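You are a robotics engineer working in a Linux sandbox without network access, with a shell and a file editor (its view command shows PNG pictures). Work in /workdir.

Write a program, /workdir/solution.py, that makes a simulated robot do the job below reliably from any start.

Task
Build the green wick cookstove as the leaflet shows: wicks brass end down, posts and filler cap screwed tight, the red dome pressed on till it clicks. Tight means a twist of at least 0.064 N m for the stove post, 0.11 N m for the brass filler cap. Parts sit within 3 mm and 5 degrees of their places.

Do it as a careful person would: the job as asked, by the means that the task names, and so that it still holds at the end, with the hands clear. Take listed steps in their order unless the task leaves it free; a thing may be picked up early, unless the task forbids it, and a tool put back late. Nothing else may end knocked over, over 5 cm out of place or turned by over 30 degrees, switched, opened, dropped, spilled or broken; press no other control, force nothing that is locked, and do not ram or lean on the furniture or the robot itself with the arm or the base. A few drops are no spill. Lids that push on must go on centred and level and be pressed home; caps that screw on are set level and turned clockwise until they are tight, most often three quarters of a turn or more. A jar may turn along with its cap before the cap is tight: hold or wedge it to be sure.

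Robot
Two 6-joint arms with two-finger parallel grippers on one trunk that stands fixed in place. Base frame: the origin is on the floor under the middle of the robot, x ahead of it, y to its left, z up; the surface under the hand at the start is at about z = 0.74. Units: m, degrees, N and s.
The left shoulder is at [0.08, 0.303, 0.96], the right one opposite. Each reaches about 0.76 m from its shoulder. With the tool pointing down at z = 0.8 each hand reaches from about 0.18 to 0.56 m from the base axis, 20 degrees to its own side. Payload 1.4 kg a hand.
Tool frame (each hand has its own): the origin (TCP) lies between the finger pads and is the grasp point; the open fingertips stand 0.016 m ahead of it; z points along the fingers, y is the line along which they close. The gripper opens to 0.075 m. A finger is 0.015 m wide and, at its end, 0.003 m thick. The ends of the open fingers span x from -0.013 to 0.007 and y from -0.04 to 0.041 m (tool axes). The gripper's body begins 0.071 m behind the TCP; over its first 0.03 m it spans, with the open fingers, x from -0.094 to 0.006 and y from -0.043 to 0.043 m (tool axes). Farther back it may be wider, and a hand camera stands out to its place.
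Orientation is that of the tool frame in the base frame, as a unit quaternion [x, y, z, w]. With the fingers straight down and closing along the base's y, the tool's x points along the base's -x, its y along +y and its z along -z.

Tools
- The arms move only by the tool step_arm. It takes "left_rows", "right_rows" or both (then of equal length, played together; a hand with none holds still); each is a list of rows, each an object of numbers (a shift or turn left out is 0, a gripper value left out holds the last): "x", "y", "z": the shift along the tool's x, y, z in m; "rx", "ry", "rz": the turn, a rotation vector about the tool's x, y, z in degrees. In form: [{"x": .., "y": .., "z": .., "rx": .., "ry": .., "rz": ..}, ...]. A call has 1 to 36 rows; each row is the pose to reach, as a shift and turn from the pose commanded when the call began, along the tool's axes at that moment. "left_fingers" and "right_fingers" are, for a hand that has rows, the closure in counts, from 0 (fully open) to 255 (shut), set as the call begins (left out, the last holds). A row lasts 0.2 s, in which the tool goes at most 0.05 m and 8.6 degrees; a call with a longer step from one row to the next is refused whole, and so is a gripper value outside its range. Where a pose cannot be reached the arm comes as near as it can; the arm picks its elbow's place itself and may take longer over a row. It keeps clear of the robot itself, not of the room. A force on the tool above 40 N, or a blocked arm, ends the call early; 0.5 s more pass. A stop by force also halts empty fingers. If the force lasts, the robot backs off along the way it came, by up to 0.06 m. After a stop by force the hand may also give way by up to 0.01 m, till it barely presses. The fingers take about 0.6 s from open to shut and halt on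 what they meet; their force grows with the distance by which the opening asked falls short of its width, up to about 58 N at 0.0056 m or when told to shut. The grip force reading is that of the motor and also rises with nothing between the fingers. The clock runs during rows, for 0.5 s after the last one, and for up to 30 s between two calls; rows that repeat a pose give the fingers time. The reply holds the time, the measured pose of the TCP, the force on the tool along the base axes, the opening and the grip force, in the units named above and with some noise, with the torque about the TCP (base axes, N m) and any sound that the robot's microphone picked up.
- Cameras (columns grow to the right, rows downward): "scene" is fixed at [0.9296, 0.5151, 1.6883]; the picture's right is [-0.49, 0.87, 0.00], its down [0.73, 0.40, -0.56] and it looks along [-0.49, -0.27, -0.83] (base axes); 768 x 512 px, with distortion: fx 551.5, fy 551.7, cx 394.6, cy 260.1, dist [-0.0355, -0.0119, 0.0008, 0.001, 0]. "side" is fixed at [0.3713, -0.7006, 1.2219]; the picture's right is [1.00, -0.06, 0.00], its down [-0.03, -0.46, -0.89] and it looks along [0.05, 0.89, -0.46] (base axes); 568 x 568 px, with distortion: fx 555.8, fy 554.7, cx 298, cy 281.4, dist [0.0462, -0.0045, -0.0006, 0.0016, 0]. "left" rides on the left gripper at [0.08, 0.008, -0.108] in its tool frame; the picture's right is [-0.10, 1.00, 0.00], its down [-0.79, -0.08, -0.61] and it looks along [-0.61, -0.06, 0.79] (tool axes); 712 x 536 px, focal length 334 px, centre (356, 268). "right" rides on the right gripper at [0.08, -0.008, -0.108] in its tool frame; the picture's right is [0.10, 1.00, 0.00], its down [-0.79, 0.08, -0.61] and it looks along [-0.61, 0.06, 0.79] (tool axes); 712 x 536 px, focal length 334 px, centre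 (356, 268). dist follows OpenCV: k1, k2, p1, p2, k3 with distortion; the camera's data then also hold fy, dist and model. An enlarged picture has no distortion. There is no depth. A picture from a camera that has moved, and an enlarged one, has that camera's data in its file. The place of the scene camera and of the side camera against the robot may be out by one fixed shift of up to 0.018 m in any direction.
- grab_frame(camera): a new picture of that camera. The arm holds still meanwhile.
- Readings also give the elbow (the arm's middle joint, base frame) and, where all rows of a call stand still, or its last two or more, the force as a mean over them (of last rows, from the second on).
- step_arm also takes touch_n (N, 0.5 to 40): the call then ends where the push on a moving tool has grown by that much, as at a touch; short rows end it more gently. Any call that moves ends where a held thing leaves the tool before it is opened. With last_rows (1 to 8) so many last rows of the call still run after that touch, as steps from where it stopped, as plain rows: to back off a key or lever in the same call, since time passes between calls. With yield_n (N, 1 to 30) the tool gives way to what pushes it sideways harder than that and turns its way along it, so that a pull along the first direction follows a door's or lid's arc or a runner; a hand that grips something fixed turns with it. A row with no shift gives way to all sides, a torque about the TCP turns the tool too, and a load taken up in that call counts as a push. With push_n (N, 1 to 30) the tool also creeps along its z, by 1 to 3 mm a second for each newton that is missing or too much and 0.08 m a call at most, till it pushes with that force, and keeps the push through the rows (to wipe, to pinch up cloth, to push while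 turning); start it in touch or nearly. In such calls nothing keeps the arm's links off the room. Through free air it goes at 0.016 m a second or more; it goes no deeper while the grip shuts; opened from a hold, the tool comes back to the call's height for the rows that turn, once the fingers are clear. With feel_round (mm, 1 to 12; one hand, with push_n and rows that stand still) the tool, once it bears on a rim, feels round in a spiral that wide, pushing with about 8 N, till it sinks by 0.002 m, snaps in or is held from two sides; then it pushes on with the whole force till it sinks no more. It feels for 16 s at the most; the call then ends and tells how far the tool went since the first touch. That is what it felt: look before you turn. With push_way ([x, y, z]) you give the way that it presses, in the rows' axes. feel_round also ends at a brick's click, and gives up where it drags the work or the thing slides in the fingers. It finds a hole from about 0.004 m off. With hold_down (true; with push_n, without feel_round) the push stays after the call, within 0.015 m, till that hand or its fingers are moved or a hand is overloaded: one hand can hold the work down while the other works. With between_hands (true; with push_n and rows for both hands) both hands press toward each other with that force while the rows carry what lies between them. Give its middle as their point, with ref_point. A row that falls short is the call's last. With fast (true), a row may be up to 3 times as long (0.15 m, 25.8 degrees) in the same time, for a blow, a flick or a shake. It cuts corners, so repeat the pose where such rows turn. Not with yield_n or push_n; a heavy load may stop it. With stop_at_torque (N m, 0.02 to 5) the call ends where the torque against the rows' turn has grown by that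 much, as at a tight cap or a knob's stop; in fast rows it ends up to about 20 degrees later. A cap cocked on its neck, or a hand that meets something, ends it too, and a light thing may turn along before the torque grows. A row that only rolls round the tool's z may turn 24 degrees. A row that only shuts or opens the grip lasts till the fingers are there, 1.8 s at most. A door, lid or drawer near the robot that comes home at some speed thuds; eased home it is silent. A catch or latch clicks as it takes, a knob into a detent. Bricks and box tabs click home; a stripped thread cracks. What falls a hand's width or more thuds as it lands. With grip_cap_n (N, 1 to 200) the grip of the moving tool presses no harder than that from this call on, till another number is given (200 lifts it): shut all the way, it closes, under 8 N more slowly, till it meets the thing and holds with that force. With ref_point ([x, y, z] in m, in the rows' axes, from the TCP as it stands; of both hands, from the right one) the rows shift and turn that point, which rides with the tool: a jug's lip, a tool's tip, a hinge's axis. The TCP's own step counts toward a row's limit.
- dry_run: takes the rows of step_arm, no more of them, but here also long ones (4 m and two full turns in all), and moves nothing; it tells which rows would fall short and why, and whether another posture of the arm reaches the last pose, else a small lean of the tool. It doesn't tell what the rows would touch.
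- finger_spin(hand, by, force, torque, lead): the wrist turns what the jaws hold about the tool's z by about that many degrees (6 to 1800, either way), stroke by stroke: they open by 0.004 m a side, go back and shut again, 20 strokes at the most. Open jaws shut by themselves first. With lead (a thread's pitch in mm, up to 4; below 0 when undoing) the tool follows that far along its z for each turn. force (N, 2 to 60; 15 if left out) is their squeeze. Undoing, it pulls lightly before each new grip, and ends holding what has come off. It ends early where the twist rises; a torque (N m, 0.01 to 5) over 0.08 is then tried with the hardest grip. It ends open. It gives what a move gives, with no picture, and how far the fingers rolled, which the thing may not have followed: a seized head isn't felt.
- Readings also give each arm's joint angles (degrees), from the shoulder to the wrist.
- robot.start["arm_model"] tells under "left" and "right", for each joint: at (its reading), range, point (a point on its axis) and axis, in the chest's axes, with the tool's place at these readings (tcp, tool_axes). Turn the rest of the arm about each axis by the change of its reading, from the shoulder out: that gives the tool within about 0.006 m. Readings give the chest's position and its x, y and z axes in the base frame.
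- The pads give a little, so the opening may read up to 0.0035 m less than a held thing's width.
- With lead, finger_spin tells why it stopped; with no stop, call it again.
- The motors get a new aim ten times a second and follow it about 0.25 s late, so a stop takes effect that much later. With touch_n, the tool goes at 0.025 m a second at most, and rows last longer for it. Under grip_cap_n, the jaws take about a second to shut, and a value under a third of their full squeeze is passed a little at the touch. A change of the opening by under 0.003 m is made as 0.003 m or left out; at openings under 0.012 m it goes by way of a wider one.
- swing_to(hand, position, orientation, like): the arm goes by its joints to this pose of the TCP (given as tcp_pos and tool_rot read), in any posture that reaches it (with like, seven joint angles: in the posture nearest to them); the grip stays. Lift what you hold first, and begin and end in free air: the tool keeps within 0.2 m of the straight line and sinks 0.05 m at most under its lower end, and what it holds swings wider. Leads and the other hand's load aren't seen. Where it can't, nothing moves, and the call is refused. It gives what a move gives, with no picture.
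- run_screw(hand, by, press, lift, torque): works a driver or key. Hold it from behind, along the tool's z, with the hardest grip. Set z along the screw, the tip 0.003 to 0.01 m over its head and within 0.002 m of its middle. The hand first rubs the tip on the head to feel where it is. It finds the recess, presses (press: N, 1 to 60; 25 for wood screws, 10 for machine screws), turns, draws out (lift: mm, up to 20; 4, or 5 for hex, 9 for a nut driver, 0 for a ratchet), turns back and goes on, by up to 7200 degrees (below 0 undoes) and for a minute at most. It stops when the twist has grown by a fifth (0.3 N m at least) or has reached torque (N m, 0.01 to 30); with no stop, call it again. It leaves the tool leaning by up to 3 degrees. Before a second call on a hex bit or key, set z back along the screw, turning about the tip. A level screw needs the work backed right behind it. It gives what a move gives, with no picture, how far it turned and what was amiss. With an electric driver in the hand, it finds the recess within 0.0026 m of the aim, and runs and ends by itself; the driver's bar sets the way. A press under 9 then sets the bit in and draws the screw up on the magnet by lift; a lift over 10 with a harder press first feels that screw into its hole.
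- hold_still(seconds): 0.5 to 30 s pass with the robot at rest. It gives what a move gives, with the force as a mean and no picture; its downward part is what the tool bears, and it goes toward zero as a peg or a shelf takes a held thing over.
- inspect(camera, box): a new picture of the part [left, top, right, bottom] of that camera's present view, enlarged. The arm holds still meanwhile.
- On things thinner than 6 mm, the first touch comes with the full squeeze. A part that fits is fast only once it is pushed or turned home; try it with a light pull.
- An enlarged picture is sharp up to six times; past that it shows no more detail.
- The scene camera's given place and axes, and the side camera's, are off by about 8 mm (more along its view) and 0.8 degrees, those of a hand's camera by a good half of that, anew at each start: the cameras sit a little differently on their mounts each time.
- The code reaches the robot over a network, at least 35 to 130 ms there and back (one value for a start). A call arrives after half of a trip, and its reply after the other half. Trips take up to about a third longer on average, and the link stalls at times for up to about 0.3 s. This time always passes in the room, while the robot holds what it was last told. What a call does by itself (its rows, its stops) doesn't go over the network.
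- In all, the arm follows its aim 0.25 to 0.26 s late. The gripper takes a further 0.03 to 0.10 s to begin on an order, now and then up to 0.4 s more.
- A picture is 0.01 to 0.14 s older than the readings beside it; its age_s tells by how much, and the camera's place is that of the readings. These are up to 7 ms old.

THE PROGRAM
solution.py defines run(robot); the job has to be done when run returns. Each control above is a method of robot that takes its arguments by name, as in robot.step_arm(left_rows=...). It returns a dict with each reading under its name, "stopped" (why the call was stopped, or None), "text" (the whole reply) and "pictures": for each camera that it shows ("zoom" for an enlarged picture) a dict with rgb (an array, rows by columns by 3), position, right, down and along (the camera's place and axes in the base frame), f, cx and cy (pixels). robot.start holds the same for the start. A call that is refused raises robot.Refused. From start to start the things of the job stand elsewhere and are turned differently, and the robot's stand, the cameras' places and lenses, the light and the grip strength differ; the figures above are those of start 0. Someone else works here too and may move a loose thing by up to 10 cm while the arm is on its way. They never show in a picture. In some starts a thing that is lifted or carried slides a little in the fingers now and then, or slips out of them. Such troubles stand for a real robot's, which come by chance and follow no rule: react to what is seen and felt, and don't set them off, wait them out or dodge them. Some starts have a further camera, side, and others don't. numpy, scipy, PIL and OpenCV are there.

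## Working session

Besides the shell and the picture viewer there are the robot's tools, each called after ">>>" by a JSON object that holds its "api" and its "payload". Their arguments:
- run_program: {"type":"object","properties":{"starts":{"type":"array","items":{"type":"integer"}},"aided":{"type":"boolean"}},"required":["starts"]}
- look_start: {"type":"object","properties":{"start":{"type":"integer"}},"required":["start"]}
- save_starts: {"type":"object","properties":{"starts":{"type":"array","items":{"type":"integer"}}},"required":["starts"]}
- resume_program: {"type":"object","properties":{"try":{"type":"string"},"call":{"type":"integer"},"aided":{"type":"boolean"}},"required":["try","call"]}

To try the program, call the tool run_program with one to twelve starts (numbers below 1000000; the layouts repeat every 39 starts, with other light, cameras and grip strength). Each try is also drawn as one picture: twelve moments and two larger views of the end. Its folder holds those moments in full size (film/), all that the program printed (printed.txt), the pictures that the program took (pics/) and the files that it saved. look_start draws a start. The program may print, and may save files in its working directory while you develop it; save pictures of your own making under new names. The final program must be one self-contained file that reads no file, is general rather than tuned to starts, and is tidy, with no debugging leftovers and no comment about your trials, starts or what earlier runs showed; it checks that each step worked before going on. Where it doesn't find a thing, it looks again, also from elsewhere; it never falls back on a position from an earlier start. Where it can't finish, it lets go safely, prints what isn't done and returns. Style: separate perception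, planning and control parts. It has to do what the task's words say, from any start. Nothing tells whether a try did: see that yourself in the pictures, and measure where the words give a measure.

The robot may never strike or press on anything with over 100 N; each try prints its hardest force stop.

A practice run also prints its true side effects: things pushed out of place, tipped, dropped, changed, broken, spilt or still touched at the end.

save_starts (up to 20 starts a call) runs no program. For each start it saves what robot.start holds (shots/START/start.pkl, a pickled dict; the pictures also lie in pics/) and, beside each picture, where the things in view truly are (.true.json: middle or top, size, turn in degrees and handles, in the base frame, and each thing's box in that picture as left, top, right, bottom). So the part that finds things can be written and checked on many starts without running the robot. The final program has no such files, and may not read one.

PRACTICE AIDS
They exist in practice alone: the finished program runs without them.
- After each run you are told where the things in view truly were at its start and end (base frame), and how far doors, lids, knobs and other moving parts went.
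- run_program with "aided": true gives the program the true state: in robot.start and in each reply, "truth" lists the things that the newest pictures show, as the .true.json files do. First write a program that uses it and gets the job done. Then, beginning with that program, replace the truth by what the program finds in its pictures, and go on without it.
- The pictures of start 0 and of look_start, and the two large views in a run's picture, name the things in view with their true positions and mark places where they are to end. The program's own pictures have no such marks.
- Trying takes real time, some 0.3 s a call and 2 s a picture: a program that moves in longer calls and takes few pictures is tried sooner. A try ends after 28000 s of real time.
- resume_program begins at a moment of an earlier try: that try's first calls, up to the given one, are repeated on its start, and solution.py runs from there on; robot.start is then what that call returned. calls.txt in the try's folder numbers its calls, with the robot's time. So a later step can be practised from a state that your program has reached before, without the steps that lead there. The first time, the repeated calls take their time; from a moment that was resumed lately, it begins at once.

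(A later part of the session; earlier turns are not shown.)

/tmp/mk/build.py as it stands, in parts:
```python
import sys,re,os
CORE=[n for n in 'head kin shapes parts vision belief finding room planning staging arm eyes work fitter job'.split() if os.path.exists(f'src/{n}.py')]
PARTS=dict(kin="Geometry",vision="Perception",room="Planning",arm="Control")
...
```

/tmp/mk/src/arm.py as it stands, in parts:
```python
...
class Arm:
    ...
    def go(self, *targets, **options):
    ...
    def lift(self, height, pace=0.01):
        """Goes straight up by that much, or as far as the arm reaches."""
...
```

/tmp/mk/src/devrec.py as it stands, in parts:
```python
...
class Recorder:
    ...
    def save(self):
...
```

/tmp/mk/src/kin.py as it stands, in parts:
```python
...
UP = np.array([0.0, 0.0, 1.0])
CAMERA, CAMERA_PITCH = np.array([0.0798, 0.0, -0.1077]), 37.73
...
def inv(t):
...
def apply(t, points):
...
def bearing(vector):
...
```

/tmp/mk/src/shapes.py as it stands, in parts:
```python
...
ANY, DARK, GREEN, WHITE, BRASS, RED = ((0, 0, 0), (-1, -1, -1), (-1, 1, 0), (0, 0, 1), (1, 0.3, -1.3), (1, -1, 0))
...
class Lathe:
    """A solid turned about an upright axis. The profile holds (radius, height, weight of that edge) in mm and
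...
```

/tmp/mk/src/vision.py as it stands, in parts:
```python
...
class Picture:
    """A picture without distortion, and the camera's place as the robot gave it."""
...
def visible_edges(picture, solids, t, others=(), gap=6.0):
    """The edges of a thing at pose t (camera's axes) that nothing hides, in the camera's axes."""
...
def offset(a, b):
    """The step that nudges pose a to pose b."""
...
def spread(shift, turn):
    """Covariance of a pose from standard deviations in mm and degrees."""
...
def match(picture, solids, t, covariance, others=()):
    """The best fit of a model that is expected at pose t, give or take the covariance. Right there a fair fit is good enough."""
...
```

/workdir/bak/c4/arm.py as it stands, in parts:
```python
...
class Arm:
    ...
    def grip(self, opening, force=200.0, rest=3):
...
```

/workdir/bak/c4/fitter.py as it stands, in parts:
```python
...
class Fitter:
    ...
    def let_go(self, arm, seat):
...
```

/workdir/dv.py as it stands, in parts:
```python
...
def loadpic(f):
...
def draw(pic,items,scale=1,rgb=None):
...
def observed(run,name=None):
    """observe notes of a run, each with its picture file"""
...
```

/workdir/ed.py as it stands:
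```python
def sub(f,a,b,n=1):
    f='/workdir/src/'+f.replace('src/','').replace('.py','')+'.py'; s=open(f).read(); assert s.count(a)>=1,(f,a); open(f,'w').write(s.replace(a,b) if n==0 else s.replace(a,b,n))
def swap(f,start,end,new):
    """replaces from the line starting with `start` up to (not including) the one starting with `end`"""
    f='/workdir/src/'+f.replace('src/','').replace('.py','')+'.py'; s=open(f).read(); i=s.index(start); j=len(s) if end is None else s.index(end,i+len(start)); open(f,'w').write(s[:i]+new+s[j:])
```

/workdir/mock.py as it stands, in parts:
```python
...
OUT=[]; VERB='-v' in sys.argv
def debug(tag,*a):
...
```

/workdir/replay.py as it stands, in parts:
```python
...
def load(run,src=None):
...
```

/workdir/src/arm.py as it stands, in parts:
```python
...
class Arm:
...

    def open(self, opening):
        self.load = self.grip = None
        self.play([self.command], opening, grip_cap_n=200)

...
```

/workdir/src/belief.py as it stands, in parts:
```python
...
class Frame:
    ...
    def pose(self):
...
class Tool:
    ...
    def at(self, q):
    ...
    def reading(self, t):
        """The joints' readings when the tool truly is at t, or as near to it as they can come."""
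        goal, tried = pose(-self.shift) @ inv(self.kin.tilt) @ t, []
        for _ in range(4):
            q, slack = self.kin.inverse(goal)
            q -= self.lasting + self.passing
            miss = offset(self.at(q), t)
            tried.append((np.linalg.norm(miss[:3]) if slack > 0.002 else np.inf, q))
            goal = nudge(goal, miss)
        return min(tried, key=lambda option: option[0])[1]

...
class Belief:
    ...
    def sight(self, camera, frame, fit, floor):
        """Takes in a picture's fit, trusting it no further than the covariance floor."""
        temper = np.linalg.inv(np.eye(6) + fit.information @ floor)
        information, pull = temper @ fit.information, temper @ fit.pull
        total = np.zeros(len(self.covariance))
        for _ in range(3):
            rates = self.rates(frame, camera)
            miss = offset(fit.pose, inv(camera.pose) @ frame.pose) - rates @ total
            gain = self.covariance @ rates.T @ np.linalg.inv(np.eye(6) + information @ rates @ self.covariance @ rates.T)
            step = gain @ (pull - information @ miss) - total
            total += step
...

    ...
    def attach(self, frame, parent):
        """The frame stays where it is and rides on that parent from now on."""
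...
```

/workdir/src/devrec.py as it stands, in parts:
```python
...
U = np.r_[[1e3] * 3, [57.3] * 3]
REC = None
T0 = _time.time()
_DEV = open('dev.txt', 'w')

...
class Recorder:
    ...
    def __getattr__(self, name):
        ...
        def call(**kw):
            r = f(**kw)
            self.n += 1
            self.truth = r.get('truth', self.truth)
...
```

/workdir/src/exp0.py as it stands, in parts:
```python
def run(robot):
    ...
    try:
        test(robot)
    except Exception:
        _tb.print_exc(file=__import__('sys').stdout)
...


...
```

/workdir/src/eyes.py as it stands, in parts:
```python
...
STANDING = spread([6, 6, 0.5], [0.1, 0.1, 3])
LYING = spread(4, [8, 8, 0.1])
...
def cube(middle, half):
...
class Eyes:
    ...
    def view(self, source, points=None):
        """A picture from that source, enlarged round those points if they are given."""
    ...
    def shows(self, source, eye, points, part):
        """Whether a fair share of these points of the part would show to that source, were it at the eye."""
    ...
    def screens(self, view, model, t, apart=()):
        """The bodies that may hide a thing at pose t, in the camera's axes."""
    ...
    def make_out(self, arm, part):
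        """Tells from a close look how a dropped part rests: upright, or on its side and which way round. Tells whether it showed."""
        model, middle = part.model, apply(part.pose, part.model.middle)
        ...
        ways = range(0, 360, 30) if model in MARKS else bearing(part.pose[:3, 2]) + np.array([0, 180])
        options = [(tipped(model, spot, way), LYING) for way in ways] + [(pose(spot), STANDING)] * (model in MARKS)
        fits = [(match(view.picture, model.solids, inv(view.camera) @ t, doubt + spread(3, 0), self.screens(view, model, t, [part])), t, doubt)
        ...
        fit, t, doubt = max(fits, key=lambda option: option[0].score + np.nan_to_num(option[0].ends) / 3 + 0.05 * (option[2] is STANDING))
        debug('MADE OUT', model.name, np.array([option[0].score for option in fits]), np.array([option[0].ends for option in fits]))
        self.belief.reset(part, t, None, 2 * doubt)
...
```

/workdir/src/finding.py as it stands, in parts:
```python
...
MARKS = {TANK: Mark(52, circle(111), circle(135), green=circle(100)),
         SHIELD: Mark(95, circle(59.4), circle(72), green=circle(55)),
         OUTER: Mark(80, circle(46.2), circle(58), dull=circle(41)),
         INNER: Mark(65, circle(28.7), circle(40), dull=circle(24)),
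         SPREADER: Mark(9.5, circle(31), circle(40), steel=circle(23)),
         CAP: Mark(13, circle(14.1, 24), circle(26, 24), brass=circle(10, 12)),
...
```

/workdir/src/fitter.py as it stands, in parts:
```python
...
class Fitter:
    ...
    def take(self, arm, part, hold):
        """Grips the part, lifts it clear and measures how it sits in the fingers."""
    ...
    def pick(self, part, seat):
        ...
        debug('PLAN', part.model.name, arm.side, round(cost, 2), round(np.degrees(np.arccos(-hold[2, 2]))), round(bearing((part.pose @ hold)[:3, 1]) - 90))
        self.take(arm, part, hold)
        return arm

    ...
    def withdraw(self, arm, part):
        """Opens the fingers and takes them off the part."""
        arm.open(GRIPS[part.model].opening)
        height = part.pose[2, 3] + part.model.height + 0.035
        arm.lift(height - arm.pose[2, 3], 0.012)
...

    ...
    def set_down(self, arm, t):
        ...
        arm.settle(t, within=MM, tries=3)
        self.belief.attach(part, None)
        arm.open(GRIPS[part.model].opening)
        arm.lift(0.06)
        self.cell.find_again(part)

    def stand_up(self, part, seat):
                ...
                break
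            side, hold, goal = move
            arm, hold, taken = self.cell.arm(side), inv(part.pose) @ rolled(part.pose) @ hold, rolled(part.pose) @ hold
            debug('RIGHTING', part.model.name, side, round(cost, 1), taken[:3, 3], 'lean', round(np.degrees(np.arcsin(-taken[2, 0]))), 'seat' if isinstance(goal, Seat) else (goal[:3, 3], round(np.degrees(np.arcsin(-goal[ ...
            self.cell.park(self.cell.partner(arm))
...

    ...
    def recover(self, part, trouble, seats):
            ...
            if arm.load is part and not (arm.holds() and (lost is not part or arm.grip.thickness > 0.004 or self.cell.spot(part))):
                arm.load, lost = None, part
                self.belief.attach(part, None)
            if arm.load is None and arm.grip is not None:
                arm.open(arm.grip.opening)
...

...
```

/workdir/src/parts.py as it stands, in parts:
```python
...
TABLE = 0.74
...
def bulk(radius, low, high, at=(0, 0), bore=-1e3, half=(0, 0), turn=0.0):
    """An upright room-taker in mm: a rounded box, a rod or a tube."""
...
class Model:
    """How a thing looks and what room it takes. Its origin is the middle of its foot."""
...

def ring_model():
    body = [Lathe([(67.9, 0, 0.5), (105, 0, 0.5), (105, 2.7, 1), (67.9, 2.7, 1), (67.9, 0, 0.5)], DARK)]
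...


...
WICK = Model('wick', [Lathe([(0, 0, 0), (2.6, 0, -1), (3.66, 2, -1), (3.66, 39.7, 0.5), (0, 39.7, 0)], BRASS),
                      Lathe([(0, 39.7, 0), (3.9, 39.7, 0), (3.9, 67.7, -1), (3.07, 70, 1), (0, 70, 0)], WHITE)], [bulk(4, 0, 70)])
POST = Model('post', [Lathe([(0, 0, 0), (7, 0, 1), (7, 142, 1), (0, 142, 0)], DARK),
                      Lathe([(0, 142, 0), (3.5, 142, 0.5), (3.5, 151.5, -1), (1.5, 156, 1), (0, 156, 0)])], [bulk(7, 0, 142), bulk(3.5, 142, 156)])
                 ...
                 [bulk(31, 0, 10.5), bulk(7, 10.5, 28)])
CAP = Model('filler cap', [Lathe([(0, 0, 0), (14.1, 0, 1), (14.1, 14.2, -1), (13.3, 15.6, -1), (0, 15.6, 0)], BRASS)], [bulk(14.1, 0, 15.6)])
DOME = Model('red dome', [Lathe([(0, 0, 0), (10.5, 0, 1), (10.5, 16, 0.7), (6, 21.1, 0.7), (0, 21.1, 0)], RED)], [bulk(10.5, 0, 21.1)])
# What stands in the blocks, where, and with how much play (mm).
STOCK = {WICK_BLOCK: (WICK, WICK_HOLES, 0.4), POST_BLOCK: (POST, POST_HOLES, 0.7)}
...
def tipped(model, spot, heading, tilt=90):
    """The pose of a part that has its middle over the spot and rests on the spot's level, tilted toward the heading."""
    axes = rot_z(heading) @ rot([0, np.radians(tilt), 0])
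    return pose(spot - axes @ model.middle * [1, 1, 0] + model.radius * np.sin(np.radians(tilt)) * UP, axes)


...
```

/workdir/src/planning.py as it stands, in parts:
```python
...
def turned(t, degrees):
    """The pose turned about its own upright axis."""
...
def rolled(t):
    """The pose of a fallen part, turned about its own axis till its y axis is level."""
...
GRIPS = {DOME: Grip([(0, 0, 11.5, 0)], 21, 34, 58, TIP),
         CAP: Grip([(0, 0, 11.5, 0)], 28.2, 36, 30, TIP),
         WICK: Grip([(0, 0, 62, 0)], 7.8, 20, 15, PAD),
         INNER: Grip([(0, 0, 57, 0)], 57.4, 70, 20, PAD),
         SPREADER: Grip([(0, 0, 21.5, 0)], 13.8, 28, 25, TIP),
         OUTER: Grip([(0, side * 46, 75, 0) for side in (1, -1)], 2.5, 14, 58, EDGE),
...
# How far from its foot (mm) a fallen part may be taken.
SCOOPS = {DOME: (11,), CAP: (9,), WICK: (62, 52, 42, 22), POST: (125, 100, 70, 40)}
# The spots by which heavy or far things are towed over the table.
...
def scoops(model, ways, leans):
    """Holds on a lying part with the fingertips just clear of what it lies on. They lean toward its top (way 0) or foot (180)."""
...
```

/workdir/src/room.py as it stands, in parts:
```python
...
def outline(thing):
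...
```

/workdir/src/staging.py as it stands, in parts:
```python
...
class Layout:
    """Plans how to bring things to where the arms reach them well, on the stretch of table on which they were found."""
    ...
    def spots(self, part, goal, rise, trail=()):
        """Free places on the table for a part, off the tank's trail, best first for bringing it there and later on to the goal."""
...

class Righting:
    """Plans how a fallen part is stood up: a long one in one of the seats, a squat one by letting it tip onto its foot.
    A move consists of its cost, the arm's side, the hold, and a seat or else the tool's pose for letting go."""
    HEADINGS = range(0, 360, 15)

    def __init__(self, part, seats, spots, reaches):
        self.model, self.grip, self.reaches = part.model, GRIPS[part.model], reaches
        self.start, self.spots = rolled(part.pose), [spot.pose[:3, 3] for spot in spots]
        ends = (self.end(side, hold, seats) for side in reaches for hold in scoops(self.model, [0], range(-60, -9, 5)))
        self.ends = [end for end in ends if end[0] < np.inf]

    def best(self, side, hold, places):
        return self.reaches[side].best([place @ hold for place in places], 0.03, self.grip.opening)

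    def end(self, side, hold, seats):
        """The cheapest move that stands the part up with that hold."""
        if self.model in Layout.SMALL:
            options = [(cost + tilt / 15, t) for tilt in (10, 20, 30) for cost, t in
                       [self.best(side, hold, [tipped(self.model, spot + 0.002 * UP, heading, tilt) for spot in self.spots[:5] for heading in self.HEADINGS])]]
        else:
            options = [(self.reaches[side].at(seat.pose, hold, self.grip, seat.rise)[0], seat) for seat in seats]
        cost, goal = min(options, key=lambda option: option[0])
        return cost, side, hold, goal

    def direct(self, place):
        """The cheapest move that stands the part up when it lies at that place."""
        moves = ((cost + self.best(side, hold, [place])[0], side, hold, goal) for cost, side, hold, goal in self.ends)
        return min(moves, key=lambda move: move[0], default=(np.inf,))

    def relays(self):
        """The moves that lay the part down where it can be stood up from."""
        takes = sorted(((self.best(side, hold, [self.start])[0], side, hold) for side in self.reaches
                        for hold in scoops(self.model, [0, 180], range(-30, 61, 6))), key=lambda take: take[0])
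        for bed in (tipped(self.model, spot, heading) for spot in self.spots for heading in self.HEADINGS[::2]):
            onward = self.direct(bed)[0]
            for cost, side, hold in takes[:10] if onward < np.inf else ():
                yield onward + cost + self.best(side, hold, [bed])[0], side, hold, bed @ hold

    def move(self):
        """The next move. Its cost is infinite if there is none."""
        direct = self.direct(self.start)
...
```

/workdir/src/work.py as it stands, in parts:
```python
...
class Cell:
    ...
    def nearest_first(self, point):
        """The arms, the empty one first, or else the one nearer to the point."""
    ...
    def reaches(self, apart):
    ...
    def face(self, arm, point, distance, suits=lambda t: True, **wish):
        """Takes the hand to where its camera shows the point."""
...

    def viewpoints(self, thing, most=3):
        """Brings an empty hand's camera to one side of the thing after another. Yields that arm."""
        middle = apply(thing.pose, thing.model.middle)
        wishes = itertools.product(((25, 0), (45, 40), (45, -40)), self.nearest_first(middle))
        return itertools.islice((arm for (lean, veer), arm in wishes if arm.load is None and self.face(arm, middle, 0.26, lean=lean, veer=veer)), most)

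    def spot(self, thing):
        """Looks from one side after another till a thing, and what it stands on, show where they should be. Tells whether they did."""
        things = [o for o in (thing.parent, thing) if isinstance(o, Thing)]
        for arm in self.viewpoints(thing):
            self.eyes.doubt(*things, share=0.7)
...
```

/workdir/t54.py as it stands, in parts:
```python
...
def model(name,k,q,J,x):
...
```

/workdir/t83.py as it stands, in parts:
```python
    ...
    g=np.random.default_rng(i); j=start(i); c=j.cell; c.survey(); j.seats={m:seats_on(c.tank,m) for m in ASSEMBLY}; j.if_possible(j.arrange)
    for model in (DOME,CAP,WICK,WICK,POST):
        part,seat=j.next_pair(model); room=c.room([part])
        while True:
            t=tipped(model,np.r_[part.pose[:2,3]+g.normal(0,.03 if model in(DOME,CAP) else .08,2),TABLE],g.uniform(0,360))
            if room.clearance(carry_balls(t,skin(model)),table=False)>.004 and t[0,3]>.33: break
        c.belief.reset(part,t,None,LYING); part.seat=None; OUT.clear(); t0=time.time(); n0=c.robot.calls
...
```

```bash
cd /workdir && python - <<'E'
from ed import *
sub('parts',"""CAP = Model('filler cap', [Lathe([(0, 0, 0), (14.1, 0, 1), (14.1, 14.2, -1), (13.3, 15.6, -1), (0, 15.6, 0)], BRASS)], [bulk(14.1, 0, 15.6)])
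DOME = Model('red dome', [Lathe([(0, 0, 0), (10.5, 0, 1), (10.5, 16, 0.7), (6, 21.1, 0.7), (0, 21.1, 0)], RED)], [bulk(10.5, 0, 21.1)])""",
"""CAP = Model('filler cap', [Lathe([(0, 13, 0), (11.1, 13, 0), (11.1, 0, 1), (14.1, 0, 1), (14.1, 14.2, -1), (13.3, 15.6, -1), (0, 15.6, 0)], BRASS)],
            [bulk(14.1, 0, 15.6)])
DOME = Model('red dome', [Lathe([(0, 10, 0), (6.3, 10, 0), (6.3, 0, 1), (10.5, 0, 1), (10.5, 16, 0.7), (6, 21.1, 0.7), (0, 21.1, 0)], RED)],
             [bulk(10.5, 0, 21.1)])""")
sub('parts',"""    return pose(spot - axes @ model.middle * [1, 1, 0] + model.radius * np.sin(np.radians(tilt)) * UP, axes)""",
"""    lowest = model.radius * np.sin(np.radians(tilt)) + model.height * max(0, -axes[2, 2])
    return pose(spot - axes @ model.middle * [1, 1, 0] + lowest * UP, axes)""")
sub('eyes',"""        options = [(tipped(model, spot, way), LYING) for way in ways] + [(pose(spot), STANDING)] * (model in MARKS)""",
"""        options = [(tipped(model, spot, way), LYING) for way in ways] + [(tipped(model, spot, 0, tilt), STANDING) for tilt in (0, 180) if model in MARKS]""")
sub('eyes',"""how a dropped part rests: upright, or on its side and which way round.""","""how a dropped part rests: upright, upside down, or on its side and which way round.""")
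sub('arm',"""    def open(self, opening):
        self.load = self.grip = None
""","""    def let_go(self):
        \"\"\"Takes the load to stay where it is.\"\"\"
        if self.load is not None and self.load.parent is self.tool:
            self.belief.attach(self.load, None)
        self.load = None

    def open(self, opening):
        self.let_go()
        self.grip = None
""")
sub('fitter',"""        self.belief.attach(part, None)
        arm.open(GRIPS[part.model].opening)
        arm.lift(0.06)""","""        arm.open(GRIPS[part.model].opening)
        arm.lift(0.06)""")
sub('fitter',"""                arm.load, lost = None, part
                self.belief.attach(part, None)
""","""                arm.let_go()
                lost = part
""")
swap('staging','class Righting:','@@END','''XX''') if 0 else None
s=open('src/staging.py').read(); s=s[:s.index('class Righting:')]+'''class Righting:
    """Plans how a fallen part is stood up: a long one in one of the seats, a squat one by letting it tip onto its foot.
    A move consists of its cost, the arm's side, the tool's pose for gripping, and a seat or else the tool's pose for letting go."""
    HEADINGS = range(0, 360, 15)

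    def __init__(self, part, seats, spots, reaches):
        self.model, self.grip, self.reaches = part.model, GRIPS[part.model], reaches
        self.inverted, self.spots = part.pose[2, 2] < -0.9, [spot.pose[:3, 3] for spot in spots]
        self.starts = [turned(part.pose, turn) for turn in self.HEADINGS] if self.inverted else [rolled(part.pose)]
        ends = (self.end(side, hold, seats) for side in reaches for hold in scoops(self.model, [0], range(-60, -9, 5)))
        self.ends = [end for end in ends if end[0] < np.inf]

    def best(self, side, hold, places):
        return self.reaches[side].best([place @ hold for place in places], 0.03, self.grip.opening)

    def end(self, side, hold, seats):
        """The cheapest way to stand the part up with that hold: the cost, the side, the hold and the goal."""
        if self.model in Layout.SMALL:
            options = [(cost + tilt / 15, t) for tilt in (10, 20, 30) for cost, t in
                       [self.best(side, hold, [tipped(self.model, spot + 0.002 * UP, heading, tilt) for spot in self.spots[:5] for heading in self.HEADINGS])]]
        else:
            options = [(self.reaches[side].at(seat.pose, hold, self.grip, seat.rise)[0], seat) for seat in seats]
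        cost, goal = min(options, key=lambda option: option[0])
        return cost, side, hold, goal

    def direct(self, places):
        """The cheapest move that stands the part up when it lies at one of these places."""
        moves = ((cost + more, side, t, goal) for cost, side, hold, goal in self.ends for more, t in [self.best(side, hold, places)])
        return min(moves, key=lambda move: move[0], default=(np.inf,))

    def relays(self):
        """The moves that lay the part down on its side where it can be stood up from."""
        takes = sorted(((*self.best(side, hold, self.starts), side, hold) for side in self.reaches
                        for hold in scoops(self.model, [0, 180], range(-30, 61, 6))), key=lambda take: take[0])
        for spot, heading in itertools.product(self.spots, self.HEADINGS[::2]):
            onward, bed = self.direct([tipped(self.model, spot, heading)])[0], tipped(self.model, spot, heading, 90 + 12 * self.inverted)
            for cost, t, side, hold in takes[:10] if onward < np.inf else ():
                yield onward + cost + self.best(side, hold, [bed])[0], side, t, bed @ hold

    def move(self):
        """The next move. Its cost is infinite if there is none."""
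        direct = self.direct(self.starts)
        return direct if direct[0] < 8 else min([direct, *self.relays()], key=lambda move: move[0])
'''
open('src/staging.py','w').write(s)
sub('fitter',"""            side, hold, goal = move
            arm, hold, taken = self.cell.arm(side), inv(part.pose) @ rolled(part.pose) @ hold, rolled(part.pose) @ hold
""","""            side, taken, goal = move
            arm = self.cell.arm(side)
""")
sub('fitter',"""            self.take(arm, part, hold)
            if not isinstance(goal, Seat):""","""            self.take(arm, part, inv(part.pose) @ taken)
            if not isinstance(goal, Seat):""")
sub('fitter',"for _ in range(3):\n            spots = self.cell.layout","for _ in range(4):\n            spots = self.cell.layout")
E
cat > t85.py <<'E'
from dv import *
from finding import *
import parts
M={m.name:m for m in vars(parts).values() if isinstance(m,Model)}
for run,ns in (('runs/039_start148',(149,151,1088,1090)),('runs/039_start4',(98,101,104,106,130,132,186,188))):
    for o in observed(run):
        if o['n'] not in ns or o['name'] not in('red dome','filler cap'): continue
        m=M[o['name']]; p=Picture(loadpic(o['file'])); mid=apply(o['camera']@o['fit'],m.middle); spot=np.r_[mid[:2],TABLE]
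        opts=[(tipped(m,spot,w),spread(4,[8,8,.1])) for w in range(0,360,30)]+[(tipped(m,spot,0,t),spread([6,6,.5],[.1,.1,3])) for t in (0,180)]
        F=[match(p,m.solids,inv(o['camera'])@t,d+spread(3,0)) for t,d in opts]
        v=np.array([f.score+np.nan_to_num(f.ends)/3 for f in F]); k=np.argmax(v[:12])
        print(o['n'],o['name'],'lying %.2f (%d) up %.2f down %.2f'%(v[k],bearing((o['camera']@F[k].pose)[:3,2]),v[12],v[13]))
E
python t85.py; python show.py runs/039_start4 98 101 104 186
```

```text
149 red dome lying 0.80 (37) up 1.01 down 1.22
151 red dome lying 0.53 (136) up 0.86 down 1.18
1088 filler cap lying 0.86 (140) up 1.04 down 0.84
1090 filler cap lying 0.66 (-97) up 1.05 down 1.12
98 red dome lying 1.17 (88) up 0.37 down 0.32
101 red dome lying 0.82 (28) up 0.22 down 0.22
104 red dome lying 1.17 (88) up 0.31 down 0.26
106 red dome lying 0.83 (-131) up 0.29 down 0.21
130 red dome lying 0.68 (-153) up 1.11 down 0.83
132 red dome lying 0.70 (32) up 1.16 down 0.75
186 filler cap lying 0.76 (-153) up 1.06 down 0.92
188 filler cap lying 0.67 (129) up 1.09 down 1.08
98 runs/039_start4/pics/117_zoom.png [('red dome', 0.88)]
101 runs/039_start4/pics/120_zoom.png [('red dome', 0.55)]
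104 runs/039_start4/pics/124_zoom.png [('red dome', 0.88)]
186 runs/039_start4/pics/214_zoom.png [('filler cap', 0.78)]
```

View /workdir/v/m.png

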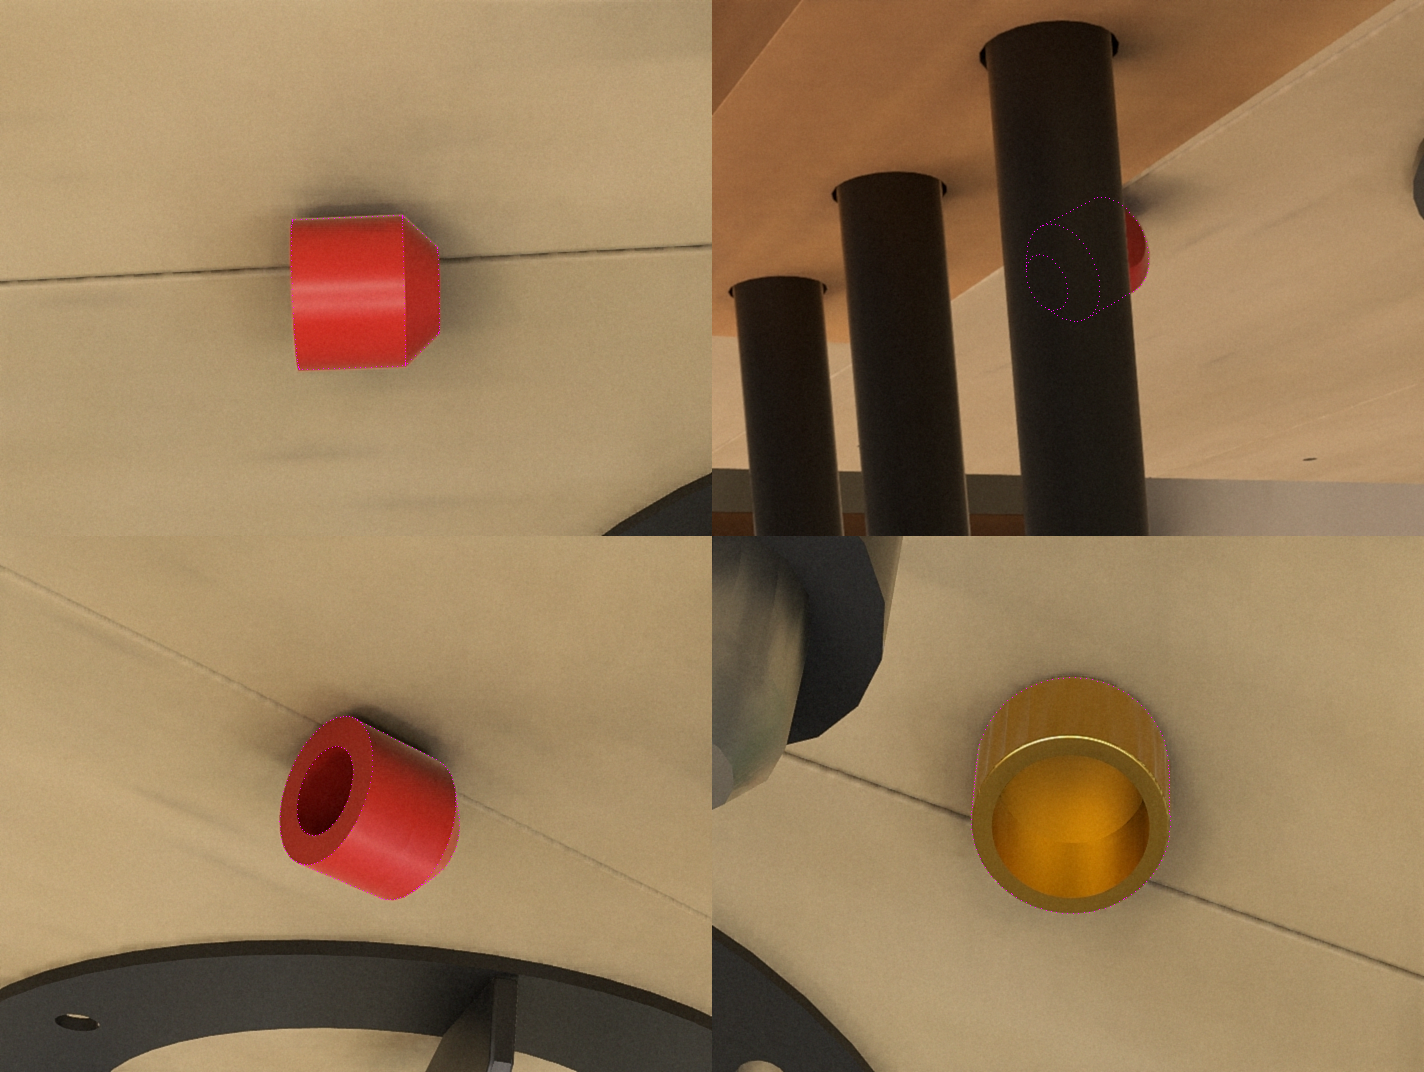

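```bash
cd /workdir && python - <<'E'
from ed import *
sub('parts',"(11.1, 13, 0), (11.1, 0, 1)","(11.37, 13, 0), (11.37, 0, 2)")
swap('work',"    def viewpoints(self","    def spot(self","""    def viewpoints(self, thing, most=3):
        \"\"\"Brings an empty hand's camera to one side of the thing after another. Yields that arm.\"\"\"
        middle, top = apply(thing.pose, thing.model.middle), outline(thing)[outline(thing)[:, 2].argmax()]
        for (lean, veer), arm in itertools.product(((25, 0), (45, 40), (45, -40)), self.nearest_first(middle)):
            suits = lambda t: self.eyes.shows(arm, apply(t, CAMERA), cube(top, 0.002), thing)
            if most and arm.load is None and self.face(arm, middle, 0.26, suits, lean=lean, veer=veer):
                most -= 1
                yield arm

""")
E
python t85.py; sed -n '/^def outline/,/^$/p;/^def skin/,/^$/p;/^def bulks_at/,/^$/p' src/room.py
```

```text
149 red dome lying 0.80 (37) up 1.01 down 1.22
151 red dome lying 0.53 (136) up 0.86 down 1.18
1088 filler cap lying 0.86 (140) up 1.04 down 0.86
1090 filler cap lying 0.66 (-97) up 1.05 down 1.14
98 red dome lying 1.17 (88) up 0.37 down 0.32
101 red dome lying 0.82 (28) up 0.22 down 0.22
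104 red dome lying 1.17 (88) up 0.31 down 0.26
106 red dome lying 0.83 (-131) up 0.29 down 0.21
130 red dome lying 0.68 (-153) up 1.11 down 0.83
132 red dome lying 0.70 (32) up 1.16 down 0.75
186 filler cap lying 0.76 (-153) up 1.06 down 0.83
188 filler cap lying 0.67 (129) up 1.09 down 1.14
def skin(model):
    """Balls that outline a thing, in its own axes."""
    rings = []
    for x, y, half_x, half_y, _, radius, low, high, turn in model.bulks:
        count = 4 * int(radius / 0.0064 + 1)
        around = np.array([polar(1, a) for a in (np.arange(count) + 0.5) * 360 / count])
        outline = (around * radius + np.sign(around) * (half_x, half_y)) @ rot([0, 0, turn])[:2, :2].T + (x, y)
        rings += [np.c_[outline, np.full(len(outline), z), np.zeros(len(outline))] for z in np.linspace(low, high, int((high - low) / 0.02) + 2)]
    return np.concatenate(rings)

def outline(thing):
    return apply(thing.pose, skin(thing.model)[:, :3])

def bulks_at(model, t):
    """The room that a thing takes at pose t."""
    if t[2, 2] < 0.9:
        (x, y, z), axis, radius = apply(t, model.middle) / MM, t[:3, :3] @ model.middle / MM, model.radius / MM
        return bulk(radius, z - abs(axis[2]) - radius, z + abs(axis[2]) + radius, (x, y), half=(np.hypot(*axis[:2]), 0), turn=bearing(axis))[None]
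    bulks = model.bulks.copy()
    bulks[:, :2] = apply(t, np.c_[bulks[:, :2], np.zeros(len(bulks))])[:, :2]
    bulks[:, 6:8] += t[2, 3]
    bulks[:, 8] += np.radians(bearing(t[:3, 0]))
    return bulks
```

```bash
cd /workdir && cat >> t85.py <<'E'
        if o['n'] in(186,1088,188,1090):
            f=F[13]; IM=globals().setdefault('IM',[]); IM.append(draw(p,[visible_edges(p,m.solids,f.pose,gap=4)],1)); print(offset(inv(o['camera'])@opts[13][0],f.pose)*[1e3,1e3,1e3,57,57,57],f.score,f.ends)
Image.fromarray(np.vstack([np.hstack(IM[:2]),np.hstack(IM[2:])])).save('v/m.png')
E
python t85.py | grep -A1 cap
```

```text
1088 filler cap lying 0.86 (140) up 1.04 down 0.86
[-1.4189 -1.1629 -6.5433  0.402  -0.5183 -0.    ] 0.6485545328027281 0.6404504928782653
1090 filler cap lying 0.66 (-97) up 1.05 down 1.14
[-3.1944  2.6264 -3.1     0.0225  0.8515 -0.0001] 0.8533357346008283 0.8531491390611022
--
186 filler cap lying 0.76 (-153) up 1.06 down 0.83
[-1.0458  0.3368  2.1475  0.0613  0.3592 -0.0001] 0.6222745805597926 0.6294903367129858
188 filler cap lying 0.67 (129) up 1.09 down 1.14
[-2.7369 -3.2102  2.0184 -0.3856  0.3109 -0.    ] 0.8506672160084305 0.8637298371154563
```

View /workdir/v/m.png

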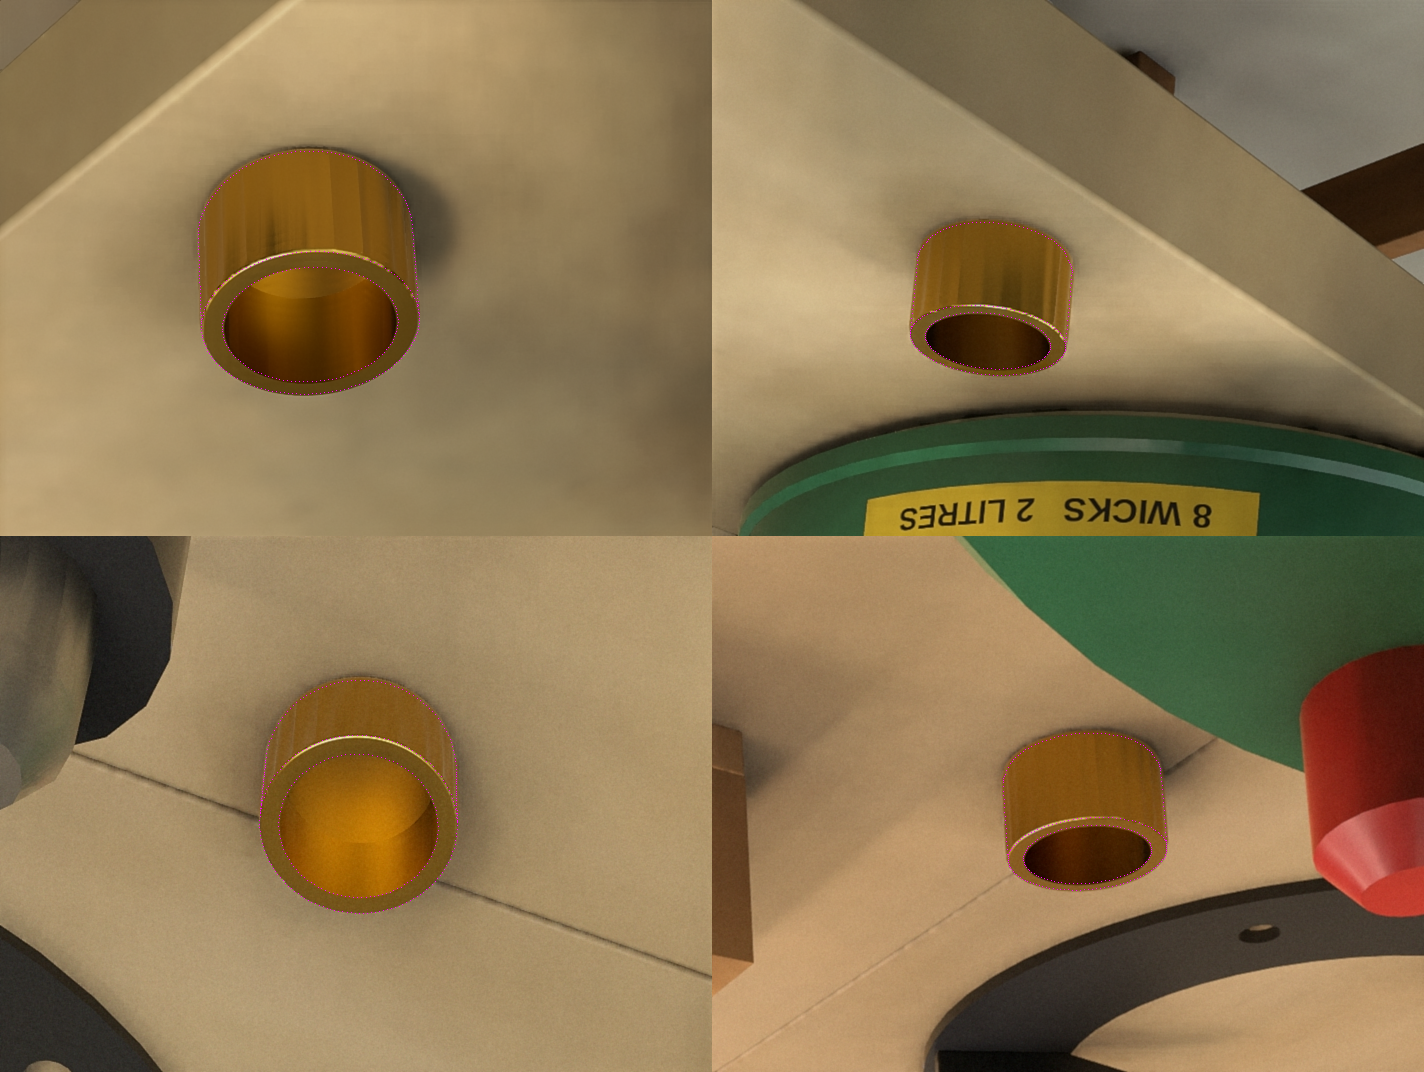

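```bash
cd /workdir && python - <<'E'
from ed import *
swap('parts',"CAP = Model(","# What stands in the blocks","""CAP = cup_model('filler cap', [(14.1, 0, 1), (14.1, 14.2, -1), (13.3, 15.6, -1)], 11.37, BRASS)
DOME = cup_model('red dome', [(10.5, 0, 1), (10.5, 16, 0.7), (6, 21.1, 0.7)], 6.3, RED)
""")
sub('parts',"def ring_model():","""def cup_model(name, side, bore, step):
    \"\"\"A squat part with that profile at its side and a hole in its foot.\"\"\"
    radius, height = side[0][0], side[-1][1]
    mouth = Lathe([(0, 0, 0), (bore, 0, 3), (bore, 0.1, 0)], ANY, sides=0, solid=False)
    return Model(name, [Lathe([(0, 0, 0), *side, (0, height, 0)], step), mouth], [bulk(radius, 0, height)])


def ring_model():""")
E
cat > t85.py <<'E'
from dv import *
from finding import *
import parts
M={m.name:m for m in vars(parts).values() if isinstance(m,Model)}
for run,ns in (('runs/039_start148',(149,151,1088,1090)),('runs/039_start4',(130,132,186,188)),('runs/037_start104',None),('runs/034_start43',None),('runs/035_start65',None),('runs/035_start109',None)):
    for o in observed(run):
        if ns and o['n'] not in ns or o['name'] not in('red dome','filler cap') or (o['camera']@o['fit'])[2,3]>.745: continue
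        m=M[o['name']]; p=Picture(loadpic(o['file'])); mid=apply(o['camera']@o['fit'],m.middle); spot=np.r_[mid[:2],TABLE]
        opts=[(tipped(m,spot,0,t),spread([6,6,.5],[.1,.1,3])) for t in (0,180)]
        F=[match(p,m.solids,inv(o['camera'])@t,d+spread(3,0)) for t,d in opts]
        v=np.array([f.score+np.nan_to_num(f.ends)/3 for f in F])
        print(run[-5:],o['n'],o['name'],'up %.2f down %.2f'%tuple(v),'was %.2f now %.2f n%d'%(o['score'],F[0].score,F[0].count))
E
python t85.py
```

```text
rt148 149 red dome up 1.01 down 1.24 was 0.76 now 0.76 n167
rt148 151 red dome up 0.86 down 1.21 was 0.67 now 0.67 n139
tart4 130 red dome up 1.11 down 0.61 was 0.83 now 0.83 n170
tart4 132 red dome up 1.16 down 0.62 was 0.86 now 0.86 n113
tart4 186 filler cap up 1.06 down 1.01 was 0.78 now 0.78 n120
tart4 188 filler cap up 1.09 down 1.05 was 0.81 now 0.81 n103
rt104 64 red dome up 1.14 down 0.57 was 0.85 now 0.85 n237
rt104 66 red dome up 1.08 down 0.57 was 0.80 now 0.80 n265
rt104 90 red dome up 0.36 down 0.29 was 0.82 now 0.29 n73
rt104 90 red dome up 1.07 down 0.59 was 0.80 now 0.80 n126
rt104 92 filler cap up 1.01 down 0.31 was 0.74 now 0.73 n175
rt104 94 filler cap up 1.02 down 0.31 was 0.75 now 0.75 n206
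rt104 121 filler cap up 0.00 down 0.00 was 0.84 now 0.00 n0
rt104 121 filler cap up 0.75 down 0.30 was 0.87 now 0.59 n80
rt104 125 filler cap up 0.07 down 0.13 was 0.76 now 0.06 n179
rt104 125 filler cap up 1.14 down 0.38 was 0.85 now 0.85 n80
rt104 146 red dome up 1.11 down 0.58 was 0.83 now 0.83 n232
rt104 148 red dome up 1.14 down 0.51 was 0.85 now 0.85 n268
rt104 205 filler cap up 1.04 down 0.35 was 0.76 now 0.75 n174
rt104 207 filler cap up 1.01 down 0.32 was 0.75 now 0.74 n207
art43 81 red dome up 1.06 down 0.60 was 0.78 now 0.78 n246
art43 83 red dome up 1.07 down 0.56 was 0.79 now 0.79 n283
art43 114 filler cap up 1.04 down 0.35 was 0.77 now 0.77 n180
art43 116 filler cap up 1.00 down 0.34 was 0.74 now 0.75 n210
art65 32 red dome up 1.03 down 0.56 was 0.77 now 0.77 n231
art65 34 red dome up 1.00 down 0.45 was 0.74 now 0.74 n278
art65 59 red dome up 0.30 down 0.23 was 0.85 now 0.25 n159
art65 59 red dome up 0.79 down 0.55 was 0.92 now 0.57 n112
art65 61 filler cap up 1.08 down 0.40 was 0.79 now 0.79 n179
art65 63 filler cap up 1.09 down 0.38 was 0.80 now 0.80 n211
art65 85 filler cap up 0.00 down 0.00 was 0.81 now 0.00 n0
art65 85 filler cap up 0.65 down 0.37 was 0.74 now 0.48 n96
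art65 89 filler cap up 0.24 down 0.17 was 0.77 now 0.14 n119
art65 89 filler cap up 1.02 down 0.42 was 0.76 now 0.76 n96
art65 138 red dome up 1.10 down 0.58 was 0.84 now 0.83 n233
art65 140 red dome up 1.12 down 0.53 was 0.84 now 0.84 n281
art65 165 red dome up 0.12 down 0.34 was 0.82 now 0.09 n81
art65 165 red dome up 1.19 down 0.62 was 0.90 now 0.89 n132
art65 168 red dome up 1.10 down 0.57 was 0.82 now 0.82 n249
art65 170 red dome up 1.06 down 0.35 was 0.82 now 0.80 n294
art65 175 red dome up 1.09 down 0.57 was 0.83 now 0.81 n246
art65 177 red dome up 1.06 down 0.58 was 0.80 now 0.79 n295
art65 213 filler cap up 1.01 down 0.37 was 0.76 now 0.76 n185
art65 215 filler cap up 0.92 down 0.30 was 0.70 now 0.70 n216
rt109 78 red dome up 1.07 down 0.48 was 0.80 now 0.79 n226
rt109 81 red dome up 1.08 down 0.59 was 0.81 now 0.81 n270
rt109 107 red dome up 0.15 down 0.32 was 0.84 now 0.11 n257
rt109 107 red dome up 1.12 down 0.58 was 0.85 now 0.84 n132
rt109 110 red dome up 1.03 down 0.53 was 0.78 now 0.76 n262
rt109 112 red dome up 0.10 down 0.20 was 0.02 now 0.07 n284
rt109 120 red dome up 1.08 down 0.53 was 0.80 now 0.80 n267
rt109 123 red dome up 1.07 down 0.53 was 0.79 now 0.79 n300
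rt109 160 filler cap up 1.04 down 0.34 was 0.78 now 0.78 n170
rt109 162 filler cap up 1.05 down 0.35 was 0.79 now 0.78 n201
```

```bash
cd /workdir && python - <<'E'
from ed import *
swap('eyes',"        options = [(tipped(model, spot, way), LYING)","        debug('MADE OUT'","""        options = [(tipped(model, spot, way), LYING, 0.0) for way in ways]
        options += [(tipped(model, spot, 0, tilt), STANDING, favour) for tilt, favour in ((0, 0.05), (180, 0.25)) if model in MARKS]
        fits = [(fit.score + np.nan_to_num(fit.ends) / 3 + favour, fit, t, doubt) for t, doubt, favour in options for fit in
                [match(view.picture, model.solids, inv(view.camera) @ t, doubt + spread(3, 0), self.screens(view, model, t, [part]))]]
        _, fit, t, doubt = max(fits, key=lambda option: option[0])
""")
sub('eyes',"np.array([option[0].score for option in fits]), np.array([option[0].ends for option in fits]))","np.array([option[0] for option in fits]))")
E
python - <<'E'
s=open('/workdir/t83.py').read()
s=s.replace("for model in (DOME,CAP,WICK,WICK,POST):","for model,tilt in ((DOME,180),(CAP,180),(WICK,90)):").replace("g.uniform(0,360))\n","g.uniform(0,360),tilt)\n")
open('/workdir/t83.py','w').write(s)
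E
export OMP_NUM_THREADS=1 OPENBLAS_NUM_THREADS=1; (timeout 500 python t83.py 43 > /tmp/a.txt 2>&1 &  timeout 500 python t83.py 5 > /tmp/b.txt 2>&1; wait); cat /tmp/a.txt /tmp/b.txt | cut -c1-220
```

```text
43 red dome [569. -74.] 7 OK calls 47 cpu 7
       RIGHTING red dome right 7.9 [ 0.568 -0.081  0.757] lean -36 (array([ 0.376, -0.151,  0.761]), 42)
       RIGHTING red dome right 2.6 [ 0.382 -0.147  0.76 ] lean -10 (array([ 0.574, -0.09 ,  0.764]), 50)
43 filler cap [ 472. -124.] 151 FAIL the filler cap has fallen over and cannot be stood up calls 8 cpu 20
       TROUBLE the filler cap has fallen over and cannot be stood up
43 wick [499. 222.] 43 FAIL the wick has fallen over and cannot be stood up calls 14 cpu 17
       TROUBLE the wick has fallen over and cannot be stood up
5 red dome [ 390. -190.] -174 OK calls 48 cpu 12
       RIGHTING red dome right 4.6 [ 0.396 -0.191  0.758] lean -30 (array([ 0.41 , -0.111,  0.76 ]), 48)
       RIGHTING red dome right 3.6 [ 0.419 -0.111  0.76 ] lean -15 (array([ 0.453, -0.136,  0.765]), 45)
5 filler cap [339. -45.] -103 FAIL the filler cap has fallen over and cannot be stood up calls 8 cpu 22
       TROUBLE the filler cap has fallen over and cannot be stood up
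5 wick [434. 266.] 38 OK calls 56 cpu 11
       RIGHTING wick left 3.0 [0.449 0.278 0.759] lean 30 (array([ 0.401, -0.163,  0.759]), 30)
       RIGHTING wick right 1.0 [ 0.444 -0.187  0.758] lean -25 seat
```

```bash
cd /workdir && python - <<'E'
from ed import *
sub('planning',"CAP: (9,)","CAP: (9, 3)")
sub('devrec',"""            r = f(**kw)
""","""            if self.n > BUDGET: raise SystemExit('call budget')
            r = f(**kw)
""")
sub('devrec',"REC = None\n","REC = None\nBUDGET = 1700\n")
sub('exp0',"except Exception:","except (Exception, SystemExit):")
E
export OMP_NUM_THREADS=1 OPENBLAS_NUM_THREADS=1; (timeout 200 python t83.py 43 > /tmp/a.txt 2>&1 &  timeout 500 python mock.py 187 > /tmp/b.txt 2>&1; wait); cat /tmp/a.txt /tmp/b.txt | cut -c1-320; python build.py devrec exp0; cp -r src bak/src_1410
```

```text
43 red dome [569. -74.] 7 OK calls 47 cpu 7
       RIGHTING red dome right 7.9 [ 0.568 -0.081  0.757] lean -36 (array([ 0.376, -0.151,  0.761]), 42)
       RIGHTING red dome right 2.6 [ 0.382 -0.147  0.76 ] lean -10 (array([ 0.574, -0.09 ,  0.764]), 50)
43 filler cap [ 472. -124.] 151 OK calls 49 cpu 16
       RIGHTING filler cap right 4.8 [ 0.476 -0.129  0.761] lean -30 (array([ 0.389, -0.148,  0.764]), 48)
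       RIGHTING filler cap right 1.8 [ 0.405 -0.148  0.763] lean -20 (array([ 0.394, -0.15 ,  0.763]), 50)
43 wick [499. 222.] 43 FAIL the wick has fallen over and cannot be stood up calls 8 cpu 18
       TROUBLE the wick has fallen over and cannot be stood up
187 (31) done 18 tank 524 159 -1 in 87 tow t31t27p43p27 HANDOVER stage sdspp lean spL16/L20 doR36/L24 caR32 wi24 iL36 oL68/L24 poR32/L20/R32/L36/R32 shL36 riR44 twist 44/90 14/120 34/60 14/120 calls 876 pics 291 1238s cpu 113
2827 solution.py
```

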